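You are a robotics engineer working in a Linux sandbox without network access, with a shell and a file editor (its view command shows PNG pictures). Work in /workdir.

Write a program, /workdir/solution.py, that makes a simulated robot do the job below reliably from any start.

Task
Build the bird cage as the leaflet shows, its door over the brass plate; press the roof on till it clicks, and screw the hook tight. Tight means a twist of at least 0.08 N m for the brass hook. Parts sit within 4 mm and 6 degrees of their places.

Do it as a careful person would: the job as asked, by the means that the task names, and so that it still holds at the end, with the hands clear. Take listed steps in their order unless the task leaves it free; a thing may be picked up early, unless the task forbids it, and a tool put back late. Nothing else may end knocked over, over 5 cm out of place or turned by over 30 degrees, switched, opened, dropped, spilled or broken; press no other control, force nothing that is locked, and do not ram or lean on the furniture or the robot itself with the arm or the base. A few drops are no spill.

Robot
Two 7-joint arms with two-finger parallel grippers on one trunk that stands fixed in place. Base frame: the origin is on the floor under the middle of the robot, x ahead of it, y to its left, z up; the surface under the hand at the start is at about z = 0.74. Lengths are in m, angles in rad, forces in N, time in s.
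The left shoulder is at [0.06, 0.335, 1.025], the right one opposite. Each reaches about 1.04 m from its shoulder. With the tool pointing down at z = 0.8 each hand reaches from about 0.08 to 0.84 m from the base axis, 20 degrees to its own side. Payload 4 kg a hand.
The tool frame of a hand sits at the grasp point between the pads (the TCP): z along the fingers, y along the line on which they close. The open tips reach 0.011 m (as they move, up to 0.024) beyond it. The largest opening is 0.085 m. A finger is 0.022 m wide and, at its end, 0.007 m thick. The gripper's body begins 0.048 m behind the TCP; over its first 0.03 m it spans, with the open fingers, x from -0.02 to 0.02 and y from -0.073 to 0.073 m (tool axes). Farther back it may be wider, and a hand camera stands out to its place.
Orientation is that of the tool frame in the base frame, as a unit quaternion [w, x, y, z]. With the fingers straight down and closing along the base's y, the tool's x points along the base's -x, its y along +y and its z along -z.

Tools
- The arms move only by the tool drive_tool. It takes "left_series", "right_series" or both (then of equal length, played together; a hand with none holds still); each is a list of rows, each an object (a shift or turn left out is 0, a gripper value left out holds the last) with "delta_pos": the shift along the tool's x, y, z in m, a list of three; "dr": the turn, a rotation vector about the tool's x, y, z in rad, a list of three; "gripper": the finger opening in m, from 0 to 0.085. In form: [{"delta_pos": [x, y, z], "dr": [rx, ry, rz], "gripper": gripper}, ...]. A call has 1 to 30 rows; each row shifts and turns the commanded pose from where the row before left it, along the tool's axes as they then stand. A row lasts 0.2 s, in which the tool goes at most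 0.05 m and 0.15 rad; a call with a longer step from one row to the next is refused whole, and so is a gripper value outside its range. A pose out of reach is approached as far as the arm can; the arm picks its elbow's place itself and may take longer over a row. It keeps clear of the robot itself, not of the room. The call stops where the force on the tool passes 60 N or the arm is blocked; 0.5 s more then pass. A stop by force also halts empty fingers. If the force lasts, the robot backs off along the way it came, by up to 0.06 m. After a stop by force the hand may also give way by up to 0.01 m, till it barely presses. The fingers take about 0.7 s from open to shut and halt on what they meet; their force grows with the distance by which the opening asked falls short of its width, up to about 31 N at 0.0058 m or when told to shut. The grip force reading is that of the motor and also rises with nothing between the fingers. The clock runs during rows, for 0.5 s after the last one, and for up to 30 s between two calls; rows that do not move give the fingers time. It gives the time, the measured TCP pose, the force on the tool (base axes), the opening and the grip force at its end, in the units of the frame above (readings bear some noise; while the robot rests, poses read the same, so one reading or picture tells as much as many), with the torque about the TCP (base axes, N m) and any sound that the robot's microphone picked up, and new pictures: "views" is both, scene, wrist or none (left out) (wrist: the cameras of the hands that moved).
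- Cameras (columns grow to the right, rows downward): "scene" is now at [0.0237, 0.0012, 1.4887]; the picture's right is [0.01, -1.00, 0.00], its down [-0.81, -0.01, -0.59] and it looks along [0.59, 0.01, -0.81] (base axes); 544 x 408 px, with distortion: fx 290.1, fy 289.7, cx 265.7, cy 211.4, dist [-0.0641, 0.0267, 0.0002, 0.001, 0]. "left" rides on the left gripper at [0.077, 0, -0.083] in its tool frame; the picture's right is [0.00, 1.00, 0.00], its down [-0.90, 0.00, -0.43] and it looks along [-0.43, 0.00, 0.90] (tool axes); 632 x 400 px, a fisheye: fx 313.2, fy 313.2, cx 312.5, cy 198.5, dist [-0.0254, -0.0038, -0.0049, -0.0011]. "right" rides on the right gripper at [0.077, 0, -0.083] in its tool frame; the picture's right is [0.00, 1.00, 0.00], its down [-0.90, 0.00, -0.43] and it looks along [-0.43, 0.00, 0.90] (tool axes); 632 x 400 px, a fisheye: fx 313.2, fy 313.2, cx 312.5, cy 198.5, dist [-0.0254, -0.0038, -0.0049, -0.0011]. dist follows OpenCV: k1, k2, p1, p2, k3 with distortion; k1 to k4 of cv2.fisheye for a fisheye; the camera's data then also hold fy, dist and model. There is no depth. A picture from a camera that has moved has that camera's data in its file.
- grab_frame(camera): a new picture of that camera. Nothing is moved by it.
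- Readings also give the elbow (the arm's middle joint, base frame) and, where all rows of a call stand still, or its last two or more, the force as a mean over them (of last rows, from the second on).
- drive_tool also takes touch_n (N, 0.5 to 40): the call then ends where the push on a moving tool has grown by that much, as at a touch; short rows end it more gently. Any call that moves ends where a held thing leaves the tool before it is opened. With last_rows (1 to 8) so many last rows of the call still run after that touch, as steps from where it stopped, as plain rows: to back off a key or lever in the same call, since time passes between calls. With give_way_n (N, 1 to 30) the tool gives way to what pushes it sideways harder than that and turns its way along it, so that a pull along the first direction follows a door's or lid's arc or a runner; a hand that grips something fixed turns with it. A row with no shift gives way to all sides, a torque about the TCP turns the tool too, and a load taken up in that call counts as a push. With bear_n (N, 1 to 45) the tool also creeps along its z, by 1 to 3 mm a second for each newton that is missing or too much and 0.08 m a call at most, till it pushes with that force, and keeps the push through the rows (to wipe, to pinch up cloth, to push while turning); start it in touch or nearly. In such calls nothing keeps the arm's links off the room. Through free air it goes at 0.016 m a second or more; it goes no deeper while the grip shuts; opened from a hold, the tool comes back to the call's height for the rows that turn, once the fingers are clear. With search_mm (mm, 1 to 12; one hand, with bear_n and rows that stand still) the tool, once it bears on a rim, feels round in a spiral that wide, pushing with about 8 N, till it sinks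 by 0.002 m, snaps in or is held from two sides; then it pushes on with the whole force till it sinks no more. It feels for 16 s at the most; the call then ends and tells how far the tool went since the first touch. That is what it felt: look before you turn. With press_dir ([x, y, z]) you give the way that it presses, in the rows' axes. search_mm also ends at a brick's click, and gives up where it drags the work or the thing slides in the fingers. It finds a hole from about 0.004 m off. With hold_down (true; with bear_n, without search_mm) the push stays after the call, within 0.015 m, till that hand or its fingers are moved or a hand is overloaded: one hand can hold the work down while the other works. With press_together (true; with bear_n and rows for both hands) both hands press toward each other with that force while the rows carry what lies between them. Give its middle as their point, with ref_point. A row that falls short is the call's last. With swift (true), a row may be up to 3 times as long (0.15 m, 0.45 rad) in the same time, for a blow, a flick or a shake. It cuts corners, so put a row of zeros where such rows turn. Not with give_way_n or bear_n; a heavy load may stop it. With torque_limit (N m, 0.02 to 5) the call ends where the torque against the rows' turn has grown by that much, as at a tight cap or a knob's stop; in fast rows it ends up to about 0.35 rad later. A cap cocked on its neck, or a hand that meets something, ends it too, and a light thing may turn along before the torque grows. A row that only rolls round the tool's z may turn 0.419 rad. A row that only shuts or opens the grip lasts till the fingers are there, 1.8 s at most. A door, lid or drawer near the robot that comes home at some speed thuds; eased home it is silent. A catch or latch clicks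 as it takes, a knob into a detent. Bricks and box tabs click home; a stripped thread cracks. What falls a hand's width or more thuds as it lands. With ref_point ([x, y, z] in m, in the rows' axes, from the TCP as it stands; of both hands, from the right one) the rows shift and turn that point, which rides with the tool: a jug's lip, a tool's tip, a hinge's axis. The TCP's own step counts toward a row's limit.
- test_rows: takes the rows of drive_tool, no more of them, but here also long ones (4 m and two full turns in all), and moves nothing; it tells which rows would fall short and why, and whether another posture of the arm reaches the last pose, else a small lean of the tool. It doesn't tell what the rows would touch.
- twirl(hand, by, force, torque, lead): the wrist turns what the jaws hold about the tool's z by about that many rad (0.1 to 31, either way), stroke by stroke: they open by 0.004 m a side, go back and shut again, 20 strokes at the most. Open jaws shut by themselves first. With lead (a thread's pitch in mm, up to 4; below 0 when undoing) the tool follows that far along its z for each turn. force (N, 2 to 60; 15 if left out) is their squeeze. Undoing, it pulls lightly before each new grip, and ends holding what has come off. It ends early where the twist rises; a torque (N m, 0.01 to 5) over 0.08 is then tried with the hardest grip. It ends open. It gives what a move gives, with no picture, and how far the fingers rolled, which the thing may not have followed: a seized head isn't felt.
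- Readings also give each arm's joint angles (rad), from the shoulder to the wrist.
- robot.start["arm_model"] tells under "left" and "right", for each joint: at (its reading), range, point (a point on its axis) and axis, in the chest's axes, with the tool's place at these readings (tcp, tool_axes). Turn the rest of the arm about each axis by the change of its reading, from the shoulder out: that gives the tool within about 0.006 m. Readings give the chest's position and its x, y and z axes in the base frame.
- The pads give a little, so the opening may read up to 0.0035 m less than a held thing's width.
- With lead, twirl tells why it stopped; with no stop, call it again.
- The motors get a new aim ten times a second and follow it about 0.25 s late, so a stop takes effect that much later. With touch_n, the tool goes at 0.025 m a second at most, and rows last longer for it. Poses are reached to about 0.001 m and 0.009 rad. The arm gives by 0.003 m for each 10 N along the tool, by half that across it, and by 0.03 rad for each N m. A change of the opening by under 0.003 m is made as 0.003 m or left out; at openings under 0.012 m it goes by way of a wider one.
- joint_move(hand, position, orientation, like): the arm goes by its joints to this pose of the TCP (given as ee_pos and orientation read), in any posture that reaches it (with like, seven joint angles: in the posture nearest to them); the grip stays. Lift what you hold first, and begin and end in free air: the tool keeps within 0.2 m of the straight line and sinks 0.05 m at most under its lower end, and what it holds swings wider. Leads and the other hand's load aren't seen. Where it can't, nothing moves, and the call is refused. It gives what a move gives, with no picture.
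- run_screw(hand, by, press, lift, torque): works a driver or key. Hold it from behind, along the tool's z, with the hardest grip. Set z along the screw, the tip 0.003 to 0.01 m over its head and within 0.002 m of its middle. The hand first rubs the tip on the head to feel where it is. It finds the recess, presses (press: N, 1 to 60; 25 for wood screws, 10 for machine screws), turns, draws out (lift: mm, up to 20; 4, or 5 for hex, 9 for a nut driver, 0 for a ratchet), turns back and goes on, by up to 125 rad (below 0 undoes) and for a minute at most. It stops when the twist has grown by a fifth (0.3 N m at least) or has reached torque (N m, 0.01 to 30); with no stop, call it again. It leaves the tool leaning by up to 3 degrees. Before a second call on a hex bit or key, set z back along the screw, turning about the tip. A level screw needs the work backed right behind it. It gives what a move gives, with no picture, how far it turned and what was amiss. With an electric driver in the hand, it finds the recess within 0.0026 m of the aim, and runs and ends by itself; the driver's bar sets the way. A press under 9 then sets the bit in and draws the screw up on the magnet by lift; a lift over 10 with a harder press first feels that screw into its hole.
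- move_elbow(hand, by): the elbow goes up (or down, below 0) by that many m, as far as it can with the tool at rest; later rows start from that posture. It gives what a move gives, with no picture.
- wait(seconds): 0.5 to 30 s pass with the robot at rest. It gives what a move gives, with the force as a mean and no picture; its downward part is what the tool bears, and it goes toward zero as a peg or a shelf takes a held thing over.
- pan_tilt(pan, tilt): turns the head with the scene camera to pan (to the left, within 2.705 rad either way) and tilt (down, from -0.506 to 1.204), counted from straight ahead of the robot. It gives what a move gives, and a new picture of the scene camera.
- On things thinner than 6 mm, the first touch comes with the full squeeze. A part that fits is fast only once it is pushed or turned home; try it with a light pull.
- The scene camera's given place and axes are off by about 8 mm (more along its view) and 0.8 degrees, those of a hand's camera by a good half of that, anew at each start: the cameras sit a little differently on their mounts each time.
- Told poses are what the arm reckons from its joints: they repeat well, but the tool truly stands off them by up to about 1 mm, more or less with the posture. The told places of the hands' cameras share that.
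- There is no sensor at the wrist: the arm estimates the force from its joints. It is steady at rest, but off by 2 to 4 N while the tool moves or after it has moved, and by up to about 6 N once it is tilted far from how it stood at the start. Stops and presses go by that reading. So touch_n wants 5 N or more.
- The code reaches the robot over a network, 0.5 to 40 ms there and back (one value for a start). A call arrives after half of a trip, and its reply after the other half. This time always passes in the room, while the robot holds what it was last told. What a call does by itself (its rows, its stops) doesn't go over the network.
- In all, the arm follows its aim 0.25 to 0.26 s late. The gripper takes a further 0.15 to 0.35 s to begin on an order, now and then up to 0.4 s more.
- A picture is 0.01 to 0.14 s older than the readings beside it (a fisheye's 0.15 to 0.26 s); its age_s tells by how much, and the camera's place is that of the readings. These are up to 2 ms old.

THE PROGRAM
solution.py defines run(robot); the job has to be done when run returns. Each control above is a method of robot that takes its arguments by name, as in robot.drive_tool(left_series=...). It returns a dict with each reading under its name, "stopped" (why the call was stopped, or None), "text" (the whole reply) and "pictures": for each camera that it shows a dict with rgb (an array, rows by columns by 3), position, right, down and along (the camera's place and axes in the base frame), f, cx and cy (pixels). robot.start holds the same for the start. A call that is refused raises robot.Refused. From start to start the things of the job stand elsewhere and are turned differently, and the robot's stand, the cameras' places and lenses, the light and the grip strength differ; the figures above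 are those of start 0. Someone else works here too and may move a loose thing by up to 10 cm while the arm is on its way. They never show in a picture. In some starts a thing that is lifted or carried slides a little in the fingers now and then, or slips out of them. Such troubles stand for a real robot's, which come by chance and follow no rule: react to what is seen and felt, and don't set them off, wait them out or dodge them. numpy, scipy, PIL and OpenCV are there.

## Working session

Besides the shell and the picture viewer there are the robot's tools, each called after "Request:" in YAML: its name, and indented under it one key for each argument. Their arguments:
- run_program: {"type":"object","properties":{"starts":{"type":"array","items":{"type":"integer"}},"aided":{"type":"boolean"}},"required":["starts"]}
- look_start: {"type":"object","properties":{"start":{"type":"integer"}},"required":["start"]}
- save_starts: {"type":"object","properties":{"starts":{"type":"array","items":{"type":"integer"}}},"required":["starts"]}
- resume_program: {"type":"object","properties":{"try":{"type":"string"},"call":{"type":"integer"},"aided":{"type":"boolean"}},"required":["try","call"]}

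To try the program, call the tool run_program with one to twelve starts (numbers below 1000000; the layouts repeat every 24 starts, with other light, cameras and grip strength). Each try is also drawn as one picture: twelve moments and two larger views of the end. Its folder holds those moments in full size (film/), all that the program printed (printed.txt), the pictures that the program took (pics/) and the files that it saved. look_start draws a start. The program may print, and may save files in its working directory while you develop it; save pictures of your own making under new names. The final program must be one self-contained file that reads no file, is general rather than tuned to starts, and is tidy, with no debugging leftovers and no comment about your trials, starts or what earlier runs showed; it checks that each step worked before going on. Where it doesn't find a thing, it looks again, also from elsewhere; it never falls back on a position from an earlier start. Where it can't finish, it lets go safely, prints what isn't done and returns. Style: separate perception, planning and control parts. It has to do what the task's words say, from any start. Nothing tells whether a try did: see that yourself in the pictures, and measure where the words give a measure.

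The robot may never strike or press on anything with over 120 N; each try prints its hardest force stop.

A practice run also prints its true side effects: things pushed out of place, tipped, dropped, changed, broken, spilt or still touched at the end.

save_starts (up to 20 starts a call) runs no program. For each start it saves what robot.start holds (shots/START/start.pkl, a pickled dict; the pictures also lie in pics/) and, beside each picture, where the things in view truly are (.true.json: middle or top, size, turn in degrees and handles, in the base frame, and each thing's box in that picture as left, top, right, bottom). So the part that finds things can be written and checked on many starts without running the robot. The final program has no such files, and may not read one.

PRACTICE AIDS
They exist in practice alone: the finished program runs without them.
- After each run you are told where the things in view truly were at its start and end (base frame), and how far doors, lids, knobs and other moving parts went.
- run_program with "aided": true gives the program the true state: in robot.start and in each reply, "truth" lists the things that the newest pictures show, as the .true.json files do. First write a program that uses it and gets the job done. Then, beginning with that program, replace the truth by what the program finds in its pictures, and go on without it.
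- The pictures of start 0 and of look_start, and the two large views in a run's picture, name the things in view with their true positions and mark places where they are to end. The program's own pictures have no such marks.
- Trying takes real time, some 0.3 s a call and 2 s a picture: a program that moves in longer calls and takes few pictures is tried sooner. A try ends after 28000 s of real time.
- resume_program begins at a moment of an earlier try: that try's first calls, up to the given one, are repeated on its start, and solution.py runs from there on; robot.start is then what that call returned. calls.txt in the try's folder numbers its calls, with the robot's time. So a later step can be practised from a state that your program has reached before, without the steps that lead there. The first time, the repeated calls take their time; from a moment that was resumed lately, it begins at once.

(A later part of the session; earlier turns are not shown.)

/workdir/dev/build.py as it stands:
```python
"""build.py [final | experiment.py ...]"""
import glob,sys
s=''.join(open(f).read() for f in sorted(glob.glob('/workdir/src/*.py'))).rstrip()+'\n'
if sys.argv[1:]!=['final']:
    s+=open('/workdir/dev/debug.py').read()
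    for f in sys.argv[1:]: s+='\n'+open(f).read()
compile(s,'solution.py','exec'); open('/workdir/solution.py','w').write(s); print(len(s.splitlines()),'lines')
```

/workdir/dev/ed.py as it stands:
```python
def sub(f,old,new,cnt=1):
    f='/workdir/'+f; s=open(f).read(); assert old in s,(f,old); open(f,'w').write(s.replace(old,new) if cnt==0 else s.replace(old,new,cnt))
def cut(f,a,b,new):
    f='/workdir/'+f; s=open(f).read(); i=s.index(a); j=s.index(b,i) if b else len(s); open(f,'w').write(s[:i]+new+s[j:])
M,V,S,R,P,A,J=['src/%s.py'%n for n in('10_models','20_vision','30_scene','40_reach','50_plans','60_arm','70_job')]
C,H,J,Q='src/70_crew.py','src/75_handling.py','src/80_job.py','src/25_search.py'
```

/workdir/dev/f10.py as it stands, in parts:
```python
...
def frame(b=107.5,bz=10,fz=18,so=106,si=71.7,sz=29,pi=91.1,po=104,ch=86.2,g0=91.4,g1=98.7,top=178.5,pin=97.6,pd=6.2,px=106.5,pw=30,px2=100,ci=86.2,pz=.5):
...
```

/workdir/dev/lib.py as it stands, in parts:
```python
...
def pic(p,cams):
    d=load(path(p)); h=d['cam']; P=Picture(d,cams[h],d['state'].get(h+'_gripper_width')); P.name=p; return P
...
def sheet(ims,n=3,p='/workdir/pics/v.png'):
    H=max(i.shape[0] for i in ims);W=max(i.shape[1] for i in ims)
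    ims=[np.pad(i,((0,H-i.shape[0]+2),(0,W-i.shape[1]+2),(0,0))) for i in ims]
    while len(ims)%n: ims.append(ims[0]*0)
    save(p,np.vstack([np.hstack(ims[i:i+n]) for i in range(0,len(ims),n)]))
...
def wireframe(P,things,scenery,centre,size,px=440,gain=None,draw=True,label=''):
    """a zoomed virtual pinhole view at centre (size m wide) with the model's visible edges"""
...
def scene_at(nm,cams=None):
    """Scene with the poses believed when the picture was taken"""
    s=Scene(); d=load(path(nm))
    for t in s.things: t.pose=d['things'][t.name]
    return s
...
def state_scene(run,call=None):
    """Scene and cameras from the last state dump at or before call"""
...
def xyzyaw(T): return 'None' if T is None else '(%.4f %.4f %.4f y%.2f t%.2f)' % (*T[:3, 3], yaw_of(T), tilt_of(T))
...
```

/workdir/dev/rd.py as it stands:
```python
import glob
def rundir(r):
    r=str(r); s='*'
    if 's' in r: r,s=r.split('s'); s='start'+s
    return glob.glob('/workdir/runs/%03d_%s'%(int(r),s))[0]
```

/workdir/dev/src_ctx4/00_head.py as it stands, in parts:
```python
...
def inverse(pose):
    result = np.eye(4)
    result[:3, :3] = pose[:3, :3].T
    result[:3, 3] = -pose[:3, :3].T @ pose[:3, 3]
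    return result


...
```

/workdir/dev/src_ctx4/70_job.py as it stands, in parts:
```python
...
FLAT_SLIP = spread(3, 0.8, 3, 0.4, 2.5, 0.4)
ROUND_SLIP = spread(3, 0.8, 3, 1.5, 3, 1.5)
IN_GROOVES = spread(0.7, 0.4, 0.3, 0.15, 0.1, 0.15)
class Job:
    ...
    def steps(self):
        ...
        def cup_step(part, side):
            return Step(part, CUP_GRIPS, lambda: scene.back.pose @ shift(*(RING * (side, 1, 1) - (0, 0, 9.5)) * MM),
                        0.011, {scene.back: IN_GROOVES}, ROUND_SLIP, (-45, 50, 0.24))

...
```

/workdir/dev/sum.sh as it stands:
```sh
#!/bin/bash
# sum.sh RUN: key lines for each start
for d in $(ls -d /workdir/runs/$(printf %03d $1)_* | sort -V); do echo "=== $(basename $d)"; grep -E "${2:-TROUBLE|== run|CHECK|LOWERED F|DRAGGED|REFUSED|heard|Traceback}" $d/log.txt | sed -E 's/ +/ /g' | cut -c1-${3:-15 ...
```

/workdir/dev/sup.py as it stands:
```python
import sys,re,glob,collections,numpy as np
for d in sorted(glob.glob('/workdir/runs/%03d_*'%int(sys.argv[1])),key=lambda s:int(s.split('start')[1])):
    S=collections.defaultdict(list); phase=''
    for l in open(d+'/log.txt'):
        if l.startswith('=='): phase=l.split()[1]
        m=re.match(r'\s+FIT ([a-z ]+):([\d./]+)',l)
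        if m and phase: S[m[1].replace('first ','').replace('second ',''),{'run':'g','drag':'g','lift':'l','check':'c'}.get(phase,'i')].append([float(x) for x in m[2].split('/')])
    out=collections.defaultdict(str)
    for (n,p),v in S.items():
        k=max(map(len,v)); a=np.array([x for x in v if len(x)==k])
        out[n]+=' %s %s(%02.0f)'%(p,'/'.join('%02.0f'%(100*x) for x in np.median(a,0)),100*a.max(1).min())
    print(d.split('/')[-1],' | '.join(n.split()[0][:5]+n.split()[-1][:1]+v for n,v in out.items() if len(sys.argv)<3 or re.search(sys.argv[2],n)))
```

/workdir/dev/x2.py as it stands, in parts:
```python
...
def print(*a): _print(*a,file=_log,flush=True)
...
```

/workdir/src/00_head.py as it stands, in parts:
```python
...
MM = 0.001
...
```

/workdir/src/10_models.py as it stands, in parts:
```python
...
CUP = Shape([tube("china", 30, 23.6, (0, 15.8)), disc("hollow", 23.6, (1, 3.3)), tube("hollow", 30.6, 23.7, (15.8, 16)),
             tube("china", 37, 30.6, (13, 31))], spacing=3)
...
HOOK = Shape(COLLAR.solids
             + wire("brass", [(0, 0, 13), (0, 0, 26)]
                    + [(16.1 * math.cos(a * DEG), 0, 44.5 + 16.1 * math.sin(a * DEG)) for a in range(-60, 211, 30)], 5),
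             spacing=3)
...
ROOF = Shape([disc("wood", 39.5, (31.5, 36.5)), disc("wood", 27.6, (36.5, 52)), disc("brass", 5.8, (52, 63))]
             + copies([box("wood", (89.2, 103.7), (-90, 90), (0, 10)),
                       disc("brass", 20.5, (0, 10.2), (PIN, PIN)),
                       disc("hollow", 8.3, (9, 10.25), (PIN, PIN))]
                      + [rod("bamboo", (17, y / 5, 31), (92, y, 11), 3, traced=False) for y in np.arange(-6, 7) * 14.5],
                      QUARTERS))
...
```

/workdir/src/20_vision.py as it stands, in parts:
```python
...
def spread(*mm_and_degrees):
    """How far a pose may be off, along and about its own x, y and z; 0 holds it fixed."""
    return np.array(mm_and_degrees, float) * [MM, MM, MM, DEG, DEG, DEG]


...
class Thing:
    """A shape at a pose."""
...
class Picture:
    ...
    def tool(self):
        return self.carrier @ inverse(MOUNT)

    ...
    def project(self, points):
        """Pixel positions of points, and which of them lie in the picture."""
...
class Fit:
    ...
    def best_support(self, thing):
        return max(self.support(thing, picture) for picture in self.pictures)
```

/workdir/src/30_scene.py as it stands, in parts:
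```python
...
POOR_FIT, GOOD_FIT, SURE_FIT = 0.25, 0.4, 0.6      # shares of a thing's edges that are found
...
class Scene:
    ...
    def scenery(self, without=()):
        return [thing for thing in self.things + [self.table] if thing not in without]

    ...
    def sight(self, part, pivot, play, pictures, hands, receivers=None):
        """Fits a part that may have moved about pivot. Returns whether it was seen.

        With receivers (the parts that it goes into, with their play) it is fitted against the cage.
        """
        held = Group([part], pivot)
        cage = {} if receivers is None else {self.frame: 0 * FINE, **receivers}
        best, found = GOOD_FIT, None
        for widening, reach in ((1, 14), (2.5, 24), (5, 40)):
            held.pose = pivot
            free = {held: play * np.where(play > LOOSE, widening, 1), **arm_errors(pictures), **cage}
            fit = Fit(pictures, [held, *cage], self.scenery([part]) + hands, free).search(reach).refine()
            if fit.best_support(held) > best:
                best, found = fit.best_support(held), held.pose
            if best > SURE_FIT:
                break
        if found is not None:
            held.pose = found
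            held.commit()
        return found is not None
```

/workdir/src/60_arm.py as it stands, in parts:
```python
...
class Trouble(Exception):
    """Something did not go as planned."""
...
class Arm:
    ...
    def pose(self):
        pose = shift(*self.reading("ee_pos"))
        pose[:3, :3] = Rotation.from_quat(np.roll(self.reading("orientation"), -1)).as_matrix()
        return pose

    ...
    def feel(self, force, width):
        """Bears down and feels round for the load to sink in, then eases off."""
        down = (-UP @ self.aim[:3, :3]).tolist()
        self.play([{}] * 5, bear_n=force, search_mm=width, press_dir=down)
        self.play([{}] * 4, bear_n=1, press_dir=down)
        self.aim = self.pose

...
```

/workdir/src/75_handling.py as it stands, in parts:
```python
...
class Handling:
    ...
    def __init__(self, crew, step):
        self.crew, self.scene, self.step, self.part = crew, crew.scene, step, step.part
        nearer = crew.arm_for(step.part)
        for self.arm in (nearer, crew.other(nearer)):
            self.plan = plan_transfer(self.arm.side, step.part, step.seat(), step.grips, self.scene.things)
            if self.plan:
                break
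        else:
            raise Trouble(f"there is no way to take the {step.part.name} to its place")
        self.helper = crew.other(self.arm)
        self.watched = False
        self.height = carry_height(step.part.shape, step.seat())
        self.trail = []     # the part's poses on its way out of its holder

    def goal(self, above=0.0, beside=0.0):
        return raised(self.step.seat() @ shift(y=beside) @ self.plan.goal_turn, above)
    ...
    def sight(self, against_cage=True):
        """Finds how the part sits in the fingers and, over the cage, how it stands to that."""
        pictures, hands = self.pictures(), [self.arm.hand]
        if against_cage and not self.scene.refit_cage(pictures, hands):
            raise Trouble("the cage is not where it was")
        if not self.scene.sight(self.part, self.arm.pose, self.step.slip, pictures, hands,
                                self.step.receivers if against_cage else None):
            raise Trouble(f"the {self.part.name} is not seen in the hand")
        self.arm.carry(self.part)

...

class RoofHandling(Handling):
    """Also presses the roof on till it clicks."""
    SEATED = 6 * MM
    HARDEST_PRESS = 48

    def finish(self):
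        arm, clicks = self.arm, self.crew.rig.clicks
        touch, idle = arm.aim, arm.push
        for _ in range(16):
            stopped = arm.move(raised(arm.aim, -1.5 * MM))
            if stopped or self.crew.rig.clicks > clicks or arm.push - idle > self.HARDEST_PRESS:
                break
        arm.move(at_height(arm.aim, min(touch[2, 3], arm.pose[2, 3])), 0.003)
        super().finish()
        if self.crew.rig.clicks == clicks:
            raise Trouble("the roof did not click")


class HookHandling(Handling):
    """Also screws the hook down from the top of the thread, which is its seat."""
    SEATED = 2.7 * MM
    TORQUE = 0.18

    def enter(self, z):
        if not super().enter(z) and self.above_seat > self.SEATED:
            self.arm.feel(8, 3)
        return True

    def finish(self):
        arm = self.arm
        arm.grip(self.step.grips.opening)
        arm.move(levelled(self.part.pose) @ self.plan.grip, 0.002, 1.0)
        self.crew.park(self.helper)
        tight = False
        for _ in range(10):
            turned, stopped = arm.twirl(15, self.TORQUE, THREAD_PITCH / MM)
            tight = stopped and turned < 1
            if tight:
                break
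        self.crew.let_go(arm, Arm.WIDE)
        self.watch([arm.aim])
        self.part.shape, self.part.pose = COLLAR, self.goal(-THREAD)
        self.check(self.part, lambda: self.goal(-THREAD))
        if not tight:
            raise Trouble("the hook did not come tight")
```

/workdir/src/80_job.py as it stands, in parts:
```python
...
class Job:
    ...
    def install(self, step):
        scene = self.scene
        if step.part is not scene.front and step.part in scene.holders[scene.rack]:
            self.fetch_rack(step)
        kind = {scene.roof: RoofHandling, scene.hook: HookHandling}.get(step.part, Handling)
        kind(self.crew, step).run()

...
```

```bash
cd /workdir && python3 - <<'E'
exec(open('dev/ed.py').read())
sub(S,'''        best, found = GOOD_FIT, None
        for widening, reach in ((1, 14), (2.5, 24), (5, 40)):''','''        best, found = 0, None
        for widening, reach, enough in ((1, 14, POOR_FIT), (2.5, 24, GOOD_FIT), (5, 40, GOOD_FIT)):''')
sub(S,'''            if fit.best_support(held) > best:
                best, found = fit.best_support(held), held.pose
            if best > SURE_FIT:''','''            if fit.best_support(held) > max(enough, best + 0.1):
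                best, found = fit.best_support(held), held.pose
            if best > SURE_FIT:''')
sub(H,'''        self.trail = []     # the part's poses on its way out of its holder
''','''        self.trail = []     # the part's poses on its way out of its holder
        self.anchors = {thing: inverse(self.scene.frame.pose) @ thing.pose for thing in step.receivers}
''')
sub(H,'''            raise Trouble("the cage is not where it was")
''','''            raise Trouble("the cage is not where it was")
        for thing, place in self.anchors.items():
            thing.pose = self.scene.frame.pose @ place
''')
sub(H,'''class RoofHandling(Handling):''','''class PegHandling(Handling):
    """Also feels for the opening when a round part lands on its rim."""
    PRESS = 4

    def enter(self, z):
        if not super().enter(z) and self.above_seat > self.SEATED:
            self.arm.feel(self.PRESS, 3)
        return True


class RoofHandling(Handling):''')
sub(H,'class HookHandling(Handling):','class HookHandling(PegHandling):')
sub(H,'''    TORQUE = 0.18

    def enter(self, z):
        if not super().enter(z) and self.above_seat > self.SEATED:
            self.arm.feel(8, 3)
        return True
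''','''    PRESS = 8
    TORQUE = 0.18
''')
sub(J,'''{scene.roof: RoofHandling, scene.hook: HookHandling}.get(step.part, Handling)''','''{CUP: PegHandling, ROOF: RoofHandling, HOOK: HookHandling}.get(step.part.shape, Handling)''')
sub(J,'''- (0, 0, 9.5)) * MM),
                    0.011,''','''+ (0, 1, -9.5)) * MM),
                    0.010,''')
sub(J,'ROUND_SLIP = spread(3, 0.8, 3, 1.5, 3, 1.5)','ROUND_SLIP = spread(3, 0.8, 3, 1.2, 3, 1.2)')
E
python3 dev/build.py && df -h /workdir | tail -1 && du -sh runs
```

```text
2026 lines
/dev/vda        252G  3.5G   78G   5% /
2.0G	runs
```

Request:
run_program:
  starts: [2,3,4,5,6,7,8,9]
  aided: true

```text
start 2: the program ran to its end; ended at 796 s after 383 calls; force stops 0; side effects: none; picture: runs/030_start2/film.png
truly, at the start (base frame, m): side grille middle [0.713, 0.21, 0.832], turned -91.0 degrees; side grille middle [0.768, 0.209, 0.832], turned -91.0 degrees; back grille middle [0.837, 0.207, 0.832], turned -91.0 degrees; front grille middle [0.652, 0.211, 0.832], turned -91.0 degrees; sliding door middle [0.503, -0.381, 0.794], turned -85.0 degrees; floor pan middle [0.533, 0.192, 0.751], turned -93.0 degrees; wooden perch middle [0.539, 0.378, 0.772], turned -66.0 degrees; seed cup middle [0.542, -0.197, 0.755], turned -92.0 degrees; seed cup middle [0.461, -0.15, 0.755], turned -70.0 degrees; cage roof middle [0.701, -0.264, 0.771], turned -90.0 degrees; brass hook middle [0.518, -0.45, 0.79], turned 5.0 degrees; cage frame middle [0.615, -0.02, 0.834], turned -90.0 degrees; door holder middle [0.514, -0.405, 0.761], turned -85.0 degrees
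truly, at the end (base frame, m): side grille middle [0.615, -0.108, 0.844], turned 0.0 degrees; side grille middle [0.615, 0.067, 0.844], turned 180.0 degrees; back grille middle [0.69, -0.02, 0.844], turned 90.0 degrees; front grille middle [0.645, 0.215, 0.832], turned -93.0 degrees; sliding door middle [0.503, -0.381, 0.794], turned -85.0 degrees; floor pan middle [0.616, -0.02, 0.769], turned -90.0 degrees; wooden perch middle [0.539, 0.378, 0.772], turned -66.0 degrees; seed cup middle [0.542, -0.197, 0.755], turned -92.0 degrees; seed cup middle [0.461, -0.15, 0.755], turned -70.0 degrees; cage roof middle [0.701, -0.264, 0.771], turned -90.0 degrees; brass hook middle [0.518, -0.45, 0.79], turned 5.0 degrees; door holder middle [0.514, -0.405, 0.761], turned -85.0 degrees; perch holder middle [0.539, 0.378, 0.757], turned -66.0 degrees
The floor pan is in place.
The first side grille is in place.
The second side grille is in place.
The back grille is in place.
Trouble: the first seed cup is not where it was.
Trouble: the first seed cup is not where it was.
Trouble: the first seed cup is not where it was.
Trouble: the first seed cup is not where it was.
Not done: first seed cup, second seed cup, perch, front grille, sliding door, roof, hook.

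start 3: the program ran to its end; ended at 966 s after 445 calls; force stops 0; side effects: none; picture: runs/030_start3/film.png
truly, at the start (base frame, m): side grille middle [0.752, 0.228, 0.832], turned -83.0 degrees; side grille middle [0.806, 0.235, 0.832], turned -83.0 degrees; back grille middle [0.874, 0.243, 0.832], turned -83.0 degrees; front grille middle [0.69, 0.221, 0.832], turned -83.0 degrees; sliding door middle [0.49, -0.328, 0.794], turned -97.0 degrees; floor pan middle [0.545, 0.191, 0.751], turned -80.0 degrees; wooden perch middle [0.506, 0.38, 0.772], turned -74.0 degrees; seed cup middle [0.538, -0.191, 0.755], turned -88.0 degrees; seed cup middle [0.466, -0.14, 0.755], turned -93.0 degrees; cage roof middle [0.722, -0.27, 0.771], turned -97.0 degrees; brass hook middle [0.491, -0.399, 0.79], turned -7.0 degrees; door holder middle [0.496, -0.354, 0.761], turned -97.0 degrees; cage frame middle [0.615, -0.02, 0.834], turned -90.0 degrees; perch holder middle [0.506, 0.38, 0.757], turned -74.0 degrees
truly, at the end (base frame, m): side grille middle [0.614, -0.108, 0.844], turned 0.0 degrees; side grille middle [0.614, 0.068, 0.844], turned 180.0 degrees; back grille middle [0.69, -0.02, 0.844], turned 90.0 degrees; front grille middle [0.685, 0.23, 0.832], turned -87.0 degrees; sliding door middle [0.49, -0.328, 0.794], turned -97.0 degrees; floor pan middle [0.616, -0.019, 0.769], turned -90.0 degrees; wooden perch middle [0.506, 0.38, 0.772], turned -74.0 degrees; seed cup middle [0.685, 0.023, 0.857], turned 7.0 degrees; seed cup middle [0.466, -0.14, 0.755], turned -93.0 degrees; cage roof middle [0.722, -0.27, 0.771], turned -97.0 degrees; brass hook middle [0.491, -0.399, 0.79], turned -7.0 degrees; door holder middle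 [0.496, -0.354, 0.761], turned -97.0 degrees; perch holder middle [0.506, 0.38, 0.757], turned -74.0 degrees
The floor pan is in place.
The first side grille is in place.
The second side grille is in place.
The back grille is in place.
Trouble: the first seed cup is not where it was.
The first seed cup is in place.
Trouble: the second seed cup is not where it was.
Trouble: the second seed cup is not where it was.
Trouble: the second seed cup is not where it was.
Trouble: the second seed cup is not where it was.
Not done: second seed cup, perch, front grille, sliding door, roof, hook.

start 4: the program ran to its end; ended at 1220 s after 638 calls; force stops 0; side effects: none; picture: runs/030_start4/film.png
truly, at the start (base frame, m): side grille middle [0.767, 0.283, 0.832], turned -108.0 degrees; side grille middle [0.819, 0.266, 0.832], turned -108.0 degrees; back grille middle [0.884, 0.246, 0.832], turned -108.0 degrees; front grille middle [0.708, 0.302, 0.832], turned -108.0 degrees; sliding door middle [0.465, -0.344, 0.794], turned -94.0 degrees; floor pan middle [0.532, 0.179, 0.751], turned -90.0 degrees; wooden perch middle [0.514, 0.388, 0.772], turned -101.0 degrees; seed cup middle [0.468, -0.116, 0.755], turned -91.0 degrees; seed cup middle [0.481, -0.211, 0.755], turned -68.0 degrees; cage roof middle [0.703, -0.267, 0.771], turned -82.0 degrees; brass hook middle [0.47, -0.414, 0.79], turned -4.0 degrees; cage frame middle [0.615, -0.02, 0.834], turned -90.0 degrees; door holder middle [0.473, -0.369, 0.761], turned -94.0 degrees; perch holder middle [0.514, 0.388, 0.757], turned -101.0 degrees
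truly, at the end (base frame, m): side grille middle [0.614, -0.109, 0.844], turned 0.0 degrees; side grille middle [0.614, 0.068, 0.844], turned 180.0 degrees; back grille middle [0.69, -0.02, 0.844], turned 90.0 degrees; front grille middle [0.702, 0.304, 0.832], turned -107.0 degrees; sliding door middle [0.465, -0.344, 0.794], turned -94.0 degrees; floor pan middle [0.615, -0.02, 0.769], turned -90.0 degrees; wooden perch middle [0.514, 0.388, 0.772], turned -101.0 degrees; seed cup middle [0.685, 0.023, 0.857], turned -28.0 degrees; seed cup middle [0.481, -0.211, 0.755], turned -68.0 degrees; cage roof middle [0.703, -0.267, 0.771], turned -82.0 degrees; brass hook middle [0.47, -0.414, 0.79], turned -4.0 degrees; door holder middle [0.473, -0.369, 0.761], turned -94.0 degrees; perch holder middle [0.514, 0.388, 0.757], turned -101.0 degrees
Trouble: the floor pan is not where it was.
The floor pan is in place.
The first side grille is in place.
Trouble: the second side grille does not go in.
The second side grille is in place.
The back grille is in place.
The first seed cup is in place.
Trouble: the second seed cup is not where it was.
Trouble: the second seed cup is not where it was.
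Trouble: the second seed cup is not where it was.
Trouble: the second seed cup is not where it was.
Not done: second seed cup, perch, front grille, sliding door, roof, hook.

start 5: the program ran to its end; ended at 1495 s after 679 calls; force stops 0; side effects: none; picture: runs/030_start5/film.png
truly, at the start (base frame, m): side grille middle [0.751, 0.284, 0.832], turned -79.0 degrees; side grille middle [0.805, 0.294, 0.832], turned -79.0 degrees; back grille middle [0.872, 0.307, 0.832], turned -79.0 degrees; front grille middle [0.69, 0.272, 0.832], turned -79.0 degrees; sliding door middle [0.513, -0.331, 0.794], turned -93.0 degrees; floor pan middle [0.517, 0.188, 0.751], turned -84.0 degrees; wooden perch middle [0.5, 0.38, 0.772], turned -115.0 degrees; seed cup middle [0.53, -0.178, 0.755], turned -87.0 degrees; seed cup middle [0.497, -0.255, 0.755], turned -94.0 degrees; cage roof middle [0.706, -0.275, 0.771], turned -96.0 degrees; brass hook middle [0.519, -0.401, 0.79], turned -3.0 degrees; door holder middle [0.521, -0.356, 0.761], turned -93.0 degrees; cage frame middle [0.615, -0.02, 0.834], turned -90.0 degrees; perch holder middle [0.5, 0.38, 0.757], turned -115.0 degrees
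truly, at the end (base frame, m): side grille middle [0.616, -0.108, 0.844], turned 0.0 degrees; side grille middle [0.615, 0.067, 0.844], turned -180.0 degrees; back grille middle [0.69, -0.021, 0.844], turned 90.0 degrees; front grille middle [0.515, -0.021, 0.844], turned -90.0 degrees; sliding door middle [0.505, -0.02, 0.822], turned -90.0 degrees; floor pan middle [0.615, -0.019, 0.769], turned -90.0 degrees; wooden perch middle [0.615, -0.021, 0.846], turned -90.0 degrees; seed cup middle [0.684, 0.023, 0.857], turned 172.0 degrees; seed cup middle [0.684, -0.064, 0.857], turned -44.0 degrees; cage roof middle [0.615, -0.02, 0.952], turned -90.0 degrees; brass hook middle [0.615, -0.02, 1.004], turned 3.0 degrees; perch holder middle [0.5, 0.38, 0.757], turned -115.0 degrees; door holder middle [0.521, -0.357, 0.761], turned -93.0 degrees
The floor pan is in place.
The first side grille is in place.
The second side grille is in place.
The back grille is in place.
Trouble: the first seed cup is not where it was.
The first seed cup is in place.
The second seed cup is in place.
The perch is in place.
The front grille is in place.
The sliding door is in place.
The roof is in place.
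The hook is in place.
The cage is built, the roof has clicked and the hook is tight.

start 6: the program ran to its end; ended at 1280 s after 835 calls; force stops 0; side effects: none; picture: runs/030_start6/film.png
truly, at the start (base frame, m): side grille middle [0.733, 0.233, 0.832], turned -101.0 degrees; side grille middle [0.787, 0.222, 0.832], turned -101.0 degrees; back grille middle [0.854, 0.209, 0.832], turned -101.0 degrees; front grille middle [0.673, 0.245, 0.832], turned -101.0 degrees; sliding door middle [0.535, -0.385, 0.794], turned -92.0 degrees; floor pan middle [0.55, 0.19, 0.751], turned -90.0 degrees; wooden perch middle [0.539, 0.373, 0.772], turned -108.0 degrees; seed cup middle [0.46, -0.158, 0.755], turned -93.0 degrees; seed cup middle [0.552, -0.244, 0.755], turned -124.0 degrees; cage roof middle [0.72, -0.292, 0.771], turned -89.0 degrees; brass hook middle [0.541, -0.456, 0.79], turned -2.0 degrees; door holder middle [0.543, -0.411, 0.761], turned -92.0 degrees; cage frame middle [0.615, -0.02, 0.834], turned -90.0 degrees
truly, at the end (base frame, m): side grille middle [0.615, -0.109, 0.844], turned 0.0 degrees; side grille middle [0.767, 0.197, 0.832], turned -139.0 degrees; back grille middle [0.826, 0.158, 0.832], turned -139.0 degrees; front grille middle [0.704, 0.297, 0.832], turned -139.0 degrees; sliding door middle [0.535, -0.385, 0.794], turned -92.0 degrees; floor pan middle [0.615, -0.021, 0.769], turned -90.0 degrees; wooden perch middle [0.539, 0.373, 0.772], turned -108.0 degrees; seed cup middle [0.46, -0.158, 0.755], turned -93.0 degrees; seed cup middle [0.552, -0.244, 0.755], turned -124.0 degrees; cage roof middle [0.72, -0.292, 0.771], turned -89.0 degrees; brass hook middle [0.541, -0.456, 0.79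], turned -2.0 degrees; perch holder middle [0.539, 0.373, 0.757], turned -108.0 degrees; door holder middle [0.543, -0.411, 0.761], turned -92.0 degrees
The floor pan is in place.
The first side grille is in place.
Trouble: the second side grille does not go in.
Trouble: the second side grille does not go in.
Trouble: the second side grille does not go in.
Trouble: the second side grille does not go in.
Not done: second side grille, back grille, first seed cup, second seed cup, perch, front grille, sliding door, roof, hook.

start 7: the program ran to its end; ended at 1518 s after 678 calls; force stops 0; side effects: none; picture: runs/030_start7/film.png
truly, at the start (base frame, m): side grille middle [0.723, 0.251, 0.832], turned -98.0 degrees; side grille middle [0.777, 0.243, 0.832], turned -98.0 degrees; back grille middle [0.845, 0.234, 0.832], turned -98.0 degrees; front grille middle [0.662, 0.259, 0.832], turned -98.0 degrees; sliding door middle [0.462, -0.252, 0.794], turned -96.0 degrees; floor pan middle [0.536, 0.187, 0.751], turned -92.0 degrees; wooden perch middle [0.539, 0.392, 0.772], turned -89.0 degrees; seed cup middle [0.571, -0.176, 0.755], turned -92.0 degrees; seed cup middle [0.577, -0.281, 0.755], turned -85.0 degrees; cage roof middle [0.73, -0.27, 0.771], turned -86.0 degrees; brass hook middle [0.464, -0.322, 0.79], turned -6.0 degrees; door holder middle [0.468, -0.278, 0.761], turned -96.0 degrees; cage frame middle [0.615, -0.02, 0.834], turned -90.0 degrees; perch holder middle [0.539, 0.392, 0.757], turned -89.0 degrees
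truly, at the end (base frame, m): side grille middle [0.615, -0.108, 0.844], turned 0.0 degrees; side grille middle [0.615, 0.067, 0.844], turned -180.0 degrees; back grille middle [0.69, -0.021, 0.844], turned 90.0 degrees; front grille middle [0.515, -0.02, 0.844], turned -90.0 degrees; sliding door middle [0.505, -0.02, 0.822], turned -89.0 degrees; floor pan middle [0.614, -0.021, 0.769], turned -90.0 degrees; wooden perch middle [0.614, -0.02, 0.846], turned -90.0 degrees; seed cup middle [0.685, -0.064, 0.857], turned 166.0 degrees; seed cup middle [0.685, 0.022, 0.857], turned -163.0 degrees; cage roof middle [0.615, -0.02, 0.952], turned -90.0 degrees; brass hook middle [0.698, -0.005, 0.947], turned -134.0 degrees; door holder middle [0.468, -0.277, 0.761], turned -96.0 degrees; perch holder middle [0.539, 0.392, 0.757], turned -89.0 degrees
The floor pan is in place.
The first side grille is in place.
The second side grille is in place.
The back grille is in place.
The first seed cup is in place.
The second seed cup is in place.
The perch is in place.
The front grille is in place.
The sliding door is in place.
The roof is in place.
Trouble: the hook did not come tight.
Not done: hook.

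start 8: the program ran to its end; ended at 1660 s after 779 calls; force stops 0; side effects: none; picture: runs/030_start8/film.png
truly, at the start (base frame, m): side grille middle [0.725, 0.255, 0.832], turned -98.0 degrees; side grille middle [0.779, 0.247, 0.832], turned -98.0 degrees; back grille middle [0.847, 0.237, 0.832], turned -98.0 degrees; front grille middle [0.664, 0.263, 0.832], turned -98.0 degrees; sliding door middle [0.519, -0.37, 0.794], turned -90.0 degrees; floor pan middle [0.529, 0.183, 0.751], turned -85.0 degrees; wooden perch middle [0.551, 0.375, 0.772], turned -63.0 degrees; seed cup middle [0.553, -0.17, 0.755], turned -87.0 degrees; seed cup middle [0.477, -0.247, 0.755], turned -125.0 degrees; cage roof middle [0.71, -0.262, 0.771], turned -94.0 degrees; brass hook middle [0.529, -0.44, 0.79], turned 0.0 degrees; door holder middle [0.529, -0.395, 0.761], turned -90.0 degrees; cage frame middle [0.615, -0.02, 0.834], turned -90.0 degrees
truly, at the end (base frame, m): side grille middle [0.615, -0.108, 0.844], turned 0.0 degrees; side grille middle [0.614, 0.068, 0.844], turned -180.0 degrees; back grille middle [0.689, -0.019, 0.844], turned 90.0 degrees; front grille middle [0.515, -0.021, 0.844], turned -90.0 degrees; sliding door middle [0.505, -0.02, 0.822], turned -90.0 degrees; floor pan middle [0.615, -0.019, 0.769], turned -90.0 degrees; wooden perch middle [0.615, -0.019, 0.846], turned -90.0 degrees; seed cup middle [0.684, 0.023, 0.857], turned -176.0 degrees; seed cup middle [0.684, -0.062, 0.857], turned -74.0 degrees; cage roof middle [0.615, -0.02, 0.952], turned -90.0 degrees; brass hook middle [0.615, -0.02, 1.004], turned -19.0 degrees; door holder middle [0.528, -0.394, 0.761], turned -90.0 degrees; perch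 holder middle [0.551, 0.375, 0.757], turned -63.0 degrees
The floor pan is in place.
The first side grille is in place.
The second side grille is in place.
The back grille is in place.
Trouble: the first seed cup is not where it was.
The first seed cup is in place.
Trouble: the second seed cup is not where it was.
Trouble: the second seed cup is not where it was.
The second seed cup is in place.
The perch is in place.
The front grille is in place.
The sliding door is in place.
The roof is in place.
The hook is in place.
The cage is built, the roof has clicked and the hook is tight.

start 9: the program ran to its end; ended at 769 s after 356 calls; force stops 0; side effects: none; picture: runs/030_start9/film.png
truly, at the start (base frame, m): side grille middle [0.746, 0.266, 0.832], turned -63.0 degrees; side grille middle [0.796, 0.29, 0.832], turned -63.0 degrees; back grille middle [0.857, 0.321, 0.832], turned -63.0 degrees; front grille middle [0.691, 0.238, 0.832], turned -63.0 degrees; sliding door middle [0.466, -0.34, 0.794], turned -83.0 degrees; floor pan middle [0.526, 0.187, 0.751], turned -80.0 degrees; wooden perch middle [0.531, 0.378, 0.772], turned -70.0 degrees; seed cup middle [0.486, -0.167, 0.755], turned -68.0 degrees; seed cup middle [0.459, -0.24, 0.755], turned -93.0 degrees; cage roof middle [0.705, -0.288, 0.771], turned -88.0 degrees; brass hook middle [0.484, -0.408, 0.79], turned 7.0 degrees; door holder middle [0.478, -0.364, 0.761], turned -83.0 degrees; cage frame middle [0.615, -0.02, 0.834], turned -90.0 degrees
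truly, at the end (base frame, m): side grille middle [0.615, -0.108, 0.844], turned 0.0 degrees; side grille middle [0.615, 0.068, 0.844], turned -180.0 degrees; back grille middle [0.69, -0.02, 0.844], turned 90.0 degrees; front grille middle [0.684, 0.247, 0.832], turned -68.0 degrees; sliding door middle [0.466, -0.34, 0.794], turned -83.0 degrees; floor pan middle [0.616, -0.02, 0.769], turned -90.0 degrees; wooden perch middle [0.531, 0.378, 0.772], turned -70.0 degrees; seed cup middle [0.486, -0.167, 0.755], turned -68.0 degrees; seed cup middle [0.459, -0.24, 0.755], turned -93.0 degrees; cage roof middle [0.705, -0.288, 0.771], turned -88.0 degrees; brass hook middle [0.484, -0.408, 0.79], turned 7.0 degrees; door holder middle [0.478, -0.364, 0.761], turned -83.0 degrees; perch holder middle [0.531, 0.378, 0.757], turned -70.0 degrees
The floor pan is in place.
The first side grille is in place.
The second side grille is in place.
The back grille is in place.
Trouble: the first seed cup is not where it was.
Trouble: the first seed cup is not where it was.
Trouble: the first seed cup is not where it was.
Trouble: the first seed cup is not where it was.
Not done: first seed cup, second seed cup, perch, front grille, sliding door, roof, hook.
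```

```bash
cd /workdir; for s in 2 3 9; do grep -A12 "== run first seed" runs/030_start$s/log.txt | grep -E "FIT|p[0-9]{3}|TROUBLE" | head -8 | cut -c1-120; done; python3 dev/sup.py 30 'cup|door|hook|pan|perch'
```

```text
  #319 p086 right run first seed cup
     FIT first seed cup:0.00 | first seed cup [0. 0. 0. 0. 0. 0.] n 0
TROUBLE the first seed cup is not where it was #319
  #324 p087 left around
  #340 p091 right run first seed cup
     FIT first seed cup:0.00 | first seed cup [0. 0. 0. 0. 0. 0.] n 0
TROUBLE the first seed cup is not where it was #340
  #345 p092 left around
  #299 p080 right run first seed cup
     FIT first seed cup:0.89 | first seed cup [ 0.6 -1.4  0.   0.   0.  -0. ] n 42
  #302 p081 right run first seed cup
     FIT first seed cup:0.00 | first seed cup [0.3 0.1 0.  0.  0.  0. ] n 98
TROUBLE the first seed cup is not where it was #302
  #324 p086 right run first seed cup
     FIT first seed cup:0.89 | first seed cup [ 0.4 -0.9  0.   0.   0.   0. ] n 42
  #327 p087 right run first seed cup
  #292 p076 right run first seed cup
     FIT first seed cup:0.00 | first seed cup [0. 0. 0. 0. 0. 0.] n 0
TROUBLE the first seed cup is not where it was #292
  #297 p077 left around
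  #313 p081 right run first seed cup
     FIT first seed cup:0.00 | first seed cup [0. 0. 0. 0. 0. 0.] n 0
TROUBLE the first seed cup is not where it was #313
  #318 p082 left around
030_start2 floorp g 82(75) l 91(91) i 67/34(62) c 77/50(77) | seedc g 00(00)
030_start3 floorp g 77(72) l 47(45) i 50/38(42) c 61/69(69) | seedc g 00(00) l 91(91) i 92/66(90) c 90/72(90)
030_start4 floorp g 77(00) l 77(77) i 74/68(64) c 65/45(65) | seedc g 00(00) l 89(89) i 91/71(89) c 92/82(92)
030_start5 floorp g 84(76) l 77(77) i 63/43(59) c 73/62(73) | seedc g 90(00) l 92(92) i 90/57(84) c 91/76(90) | perchh g 89(79) | perchp g 67(61) l 90(90) i 76/79(76) c 73/74(74) | doorh g 80(64) | slidid g 83(77) l 72(72) i 60/77(62) c 47/61(61) | hookh g 74(54) l 88(88) i 78/00(75) c 55/53(55)
030_start6 floorp g 84(80) l 82(82) i 54/32(52) c 74/46(74)
030_start7 floorp g 76(74) l 77(77) i 65/38(60) c 68/72(72) | seedc g 89(88) l 90(89) i 88/38(85) c 92/74(92) | perchh g 87(76) | perchp g 70(63) l 88(88) i 90/70(85) c 80/76(80) | doorh g 82(71) | slidid g 80(78) l 44(35) i 60/76(63) c 37/62(62) | hookh g 79(66) l 89(89) i 78/00(76) c 26/34(34)
030_start8 floorp g 86(81) l 79(79) i 78/39(71) c 76/56(76) | seedc g 89(00) l 91(88) i 88/55(85) c 90/74(89) | perchh g 90(84) | perchp g 79(73) l 93(93) i 82/71(77) c 82/85(85) | doorh g 82(69) | slidid g 82(74) l 65(65) i 68/82(67) c 36/73(73) | hookh g 76(65) l 86(86) i 75/00(71) c 62/67(60)
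030_start9 floorp g 86(81) l 87(87) i 75/29(56) c 79/11(79) | seedc g 00(00)
```

```bash
cd /workdir && cat > dev/t1.py <<'E'
exec(open('/workdir/dev/lib.py').read())
ims=[]
for run,j in (('30s2',86),('30s3',81),('30s9',76)):
    _,cams=state_scene(run); p=pic(run+'/p%03d'%j,cams); s=scene_at(run+'/p%03d'%j); c=s.cups[0]
    print(run,xyzyaw(c.pose),p.project(c.pose[None,:3,3]),np.round(p.tool[:3,3],3),np.round(p.tool[:3,2],2))
    im=np.clip(p.rgb*1.3,0,255).astype(np.uint8); px=p.project(c.pose[None,:3,3]+(0,0,.02))[0][0]; cv2.circle(im,(int(px[0]),int(px[1])),25,(255,0,0),1)
    ims+=[im[::1,::1]]
    ims.append(wireframe(p,[c],s.scenery()+[Thing('h',p.pads,p.tool)],c.pose[:3,3]+(0,0,.02),0.09,300))
sheet(ims,2)
E
python3 dev/t1.py
```

```text
30s2 (0.4609 -0.1508 0.7400 y-0.07 t0.00) (array([[309.42, -57.25]]), array([False])) [ 0.45 -0.14  1.03] [ 0.45 -0.54 -0.71]
30s3 (0.5363 -0.1912 0.7400 y2.70 t0.00) (array([[317.76, 221.79]]), array([ True])) [ 0.54 -0.22  0.82] [-0.13  0.56 -0.82]
30s9 (0.4576 -0.2386 0.7400 y1.45 t0.00) (array([[313.66, -65.79]]), array([False])) [ 0.45 -0.23  1.03] [ 0.26 -0.66 -0.7 ]
```

View /workdir/pics/v.png

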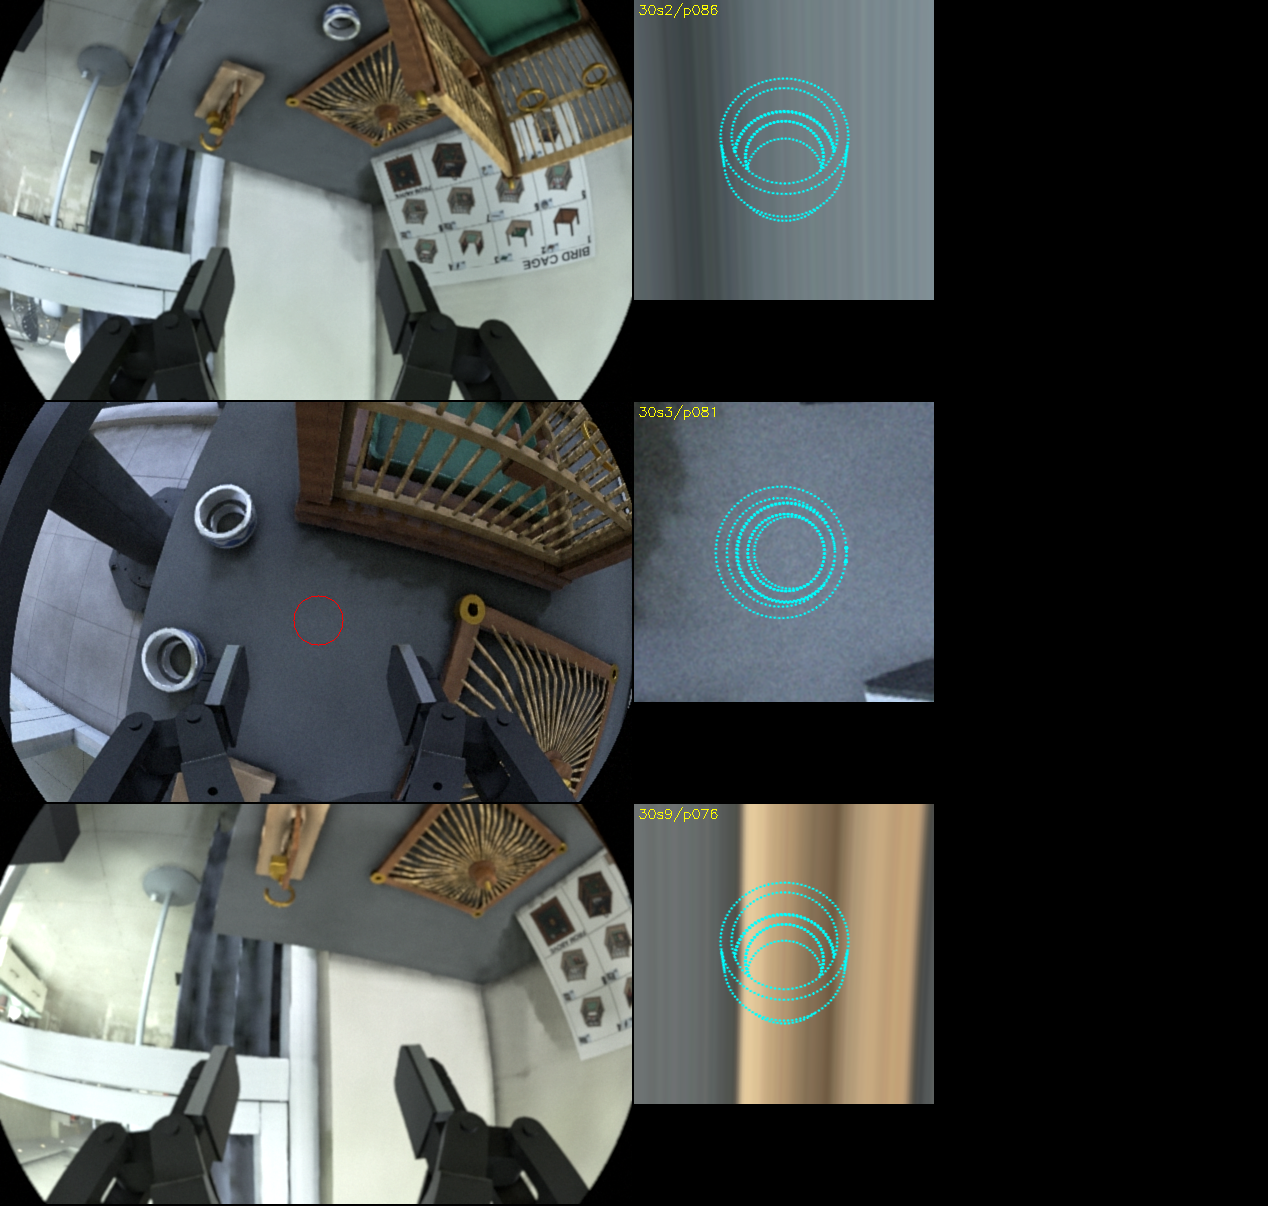

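```bash
cd /workdir && dev/sum.sh 30 "== run.*grille|LOWERED" | grep -vE "^$" | awk '/===/{print; next} /== run/{printf "\n  %s: ", $0; g=1; next} /LOWERED/{printf "%s ", substr($2,1,1)}' | cut -c1-170; echo; sed -n '/== run second side/,/put_back/p' runs/030_start6/log.txt | head -75 | grep -E "FIT|HOLD|LOW|BRING|touch_n': 6" | sed -E 's/ +/ /g; s/ q \[.*//' | cut -c1-200
```

```text
=== 030_start2
F T 
  == run first side grille left cost 7.3: T 
  == run second side grille left cost 3.2: T 
  == run back grille left cost 8.4: T === 030_start3
T 
  == run first side grille left cost 5.4: T 
  == run second side grille left cost 2.8: T 
  == run back grille left cost 5.7: T T === 030_start4
T 
  == run first side grille left cost 9.4: F T 
  == run second side grille left cost 2.6: F F F F F F T 
  == run second side grille left cost 2.7: F T 
  == run back grille left cost 10.4: T T === 030_start5
T 
  == run first side grille left cost 5.6: T 
  == run second side grille left cost 2.6: T 
  == run back grille left cost 6.1: T T T T 
  == run front grille left cost 2.8: T T T T === 030_start6
T 
  == run first side grille left cost 15.5: T 
  == run second side grille left cost 2.2: F F F F F F T 
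  == run second side grille left cost 2.1: F F F F F F T 
  == run second side grille left cost 2.1: F F F F F F T 
  == run second side grille left cost 2.1: F F F F F F T === 030_start7
T 
  == run first side grille left cost 11.8: T 
  == run second side grille left cost 2.1: F T 
  == run back grille left cost 5.6: T T T T 
  == run front grille left cost 11.9: T T T T === 030_start8
T 
  == run first side grille left cost 12.0: T 
  == run second side grille left cost 2.1: F T 
  == run back grille left cost 5.2: F T T T T 
  == run front grille left cost 11.9: T T T T === 030_start9
T 
  == run first side grille left cost 1.7: T 
  == run second side grille left cost 2.2: T 
  == run back grille left cost 7.0: T 

 FIT grille rack:0.78 | grille rack [ 0.5 1.2 0. 0. 0. -0. ] n 353
 FIT front grille:0.77 | front grille [-0.4 -0.1 0. -0.2 0. -0. ] n 185
 FIT second side grille:0.90 | second side grille [-0.4 0. 0. -0.1 0. 0. ] n 77
 FIT back grille:0.80 | back grille [-0.2 0. 0. -0.1 0. 0. ] n 99
 FIT grille rack:0.71 | grille rack [ 1.2 0.3 0. 0. 0. -0.1] n 43
 FIT grille rack:0.82 | grille rack [ 0.4 0.1 0. 0. 0. -0. ] n 467
 FIT front grille:0.77 | front grille [-0.2 -0.2 0. -0.1 0. -0. ] n 256
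 FIT second side grille:0.91 | second side grille [-0.4 0.1 0. -0. 0. 0. ] n 75
 FIT back grille:0.77 | back grille [-0.7 0.2 0. 0.1 0. -0. ] n 174
 FIT grille rack:0.81 | grille rack [0.4 0.3 0. 0. 0. 0.2] n 37
 FIT second side grille:0.88 | second side grille [-1.5 0.1 -1.2 0. 0.6 -0.1] n 36
 HOLD [-1.4 0.3 -1.1 -0.1 0.8 0.2] 0.1s
 FIT cage frame:0.61/0.76 | cage frame [ 0.2 -0.7 0. 0. 0. -0.1] n 349
 FIT second side grille:0.64/0.71 cage frame:0.71/0.79 | second side grille [ 1.6 -0.9 1.9 0.7 -0.7 0.6] cage frame [0. 0. 0. 0. 0. 0.] n 637
 HOLD [ 0.2 -0.4 0.9 0.6 0.1 0.8] 1.3s
 BRING [-1.23 -2.37 -1.17 -0.59 -0.55 -0.32]
 FIT cage frame:0.75/0.77 | cage frame [-0.1 -0.3 0. 0. 0. 0. ] n 331
 FIT second side grille:0.74/0.78 cage frame:0.68/0.79 | second side grille [-0.4 0.2 0. 0.2 0.2 0.3] cage frame [0. 0. 0. 0. 0. 0.] n 629
 HOLD [-0.3 -0.2 1. 0.8 0.3 1. ] 1.3s
 BRING [ 0.69 -1.7 -0.47 -0.52 -0.04 -0.07]
 FIT cage frame:0.67/0.80 | cage frame [-0. -0.3 0. 0. 0. 0. ] n 322
 FIT second side grille:0.73/0.70 cage frame:0.69/0.81 | second side grille [ 0.1 0. 0.1 0.2 -0.1 0.3] cage frame [0. 0. 0. 0. 0. 0.] n 606
 HOLD [-0.1 -0.1 1.2 0.9 0.2 1.3] 1.2s
 FIT cage frame:0.72/0.76 | cage frame [-0. 0.5 0. 0. 0. -0. ] n 328
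 FIT second side grille:0.78/0.73 cage frame:0.70/0.76 | second side grille [ 0.2 0.1 -0.2 0.1 -0.1 0. ] cage frame [0. 0. 0. 0. 0. 0.] n 613
 HOLD [ 0.1 -0.1 1. 1. 0.1 1.4] 1.3s
 BRING [-1.36 -0.71 11.43 -0.41 0.31 -0.1 ]
 FIT cage frame:0.69/0.76 | cage frame [-0. -0. 0. 0. 0. 0.] n 343
 FIT second side grille:0.78/0.71 cage frame:0.70/0.76 | second side grille [-0.5 0.1 0.1 0.1 0.1 0.1] cage frame [0. 0. 0. 0. 0. 0.] n 621
 HOLD [-0.4 -0. 1.1 1.1 0.3 1.4] 1.3s
 BRING [ 0.35 0.17 -0.26 -0.05 -0.05 -0.14]
 FIT cage frame:0.64/0.78 | cage frame [ 0.1 -0. 0. 0. 0. 0. ] n 342
 FIT second side grille:0.74/0.73 cage frame:0.68/0.78 | second side grille [ 0.4 0.1 -0. -0.1 -0.1 -0. ] cage frame [0. 0. 0. 0. 0. 0.] n 616
 HOLD [-0. 0.1 1.1 1.1 0.2 1.4] 1.3s
 BRING [ 0.66 0.25 0.96 0.03 -0.12 -0.17]
 FIT cage frame:0.63/0.78 | cage frame [ 0.1 -0.2 0. 0. 0. -0.1] n 339
 FIT second side grille:0.71/0.75 cage frame:0.68/0.78 | second side grille [-0.1 0.3 -0.1 0. 0.1 -0. ] cage frame [0. 0. 0. 0. 0. 0.] n 622
 HOLD [-0.1 0.3 1. 1.1 0.3 1.4] 1.4s
```

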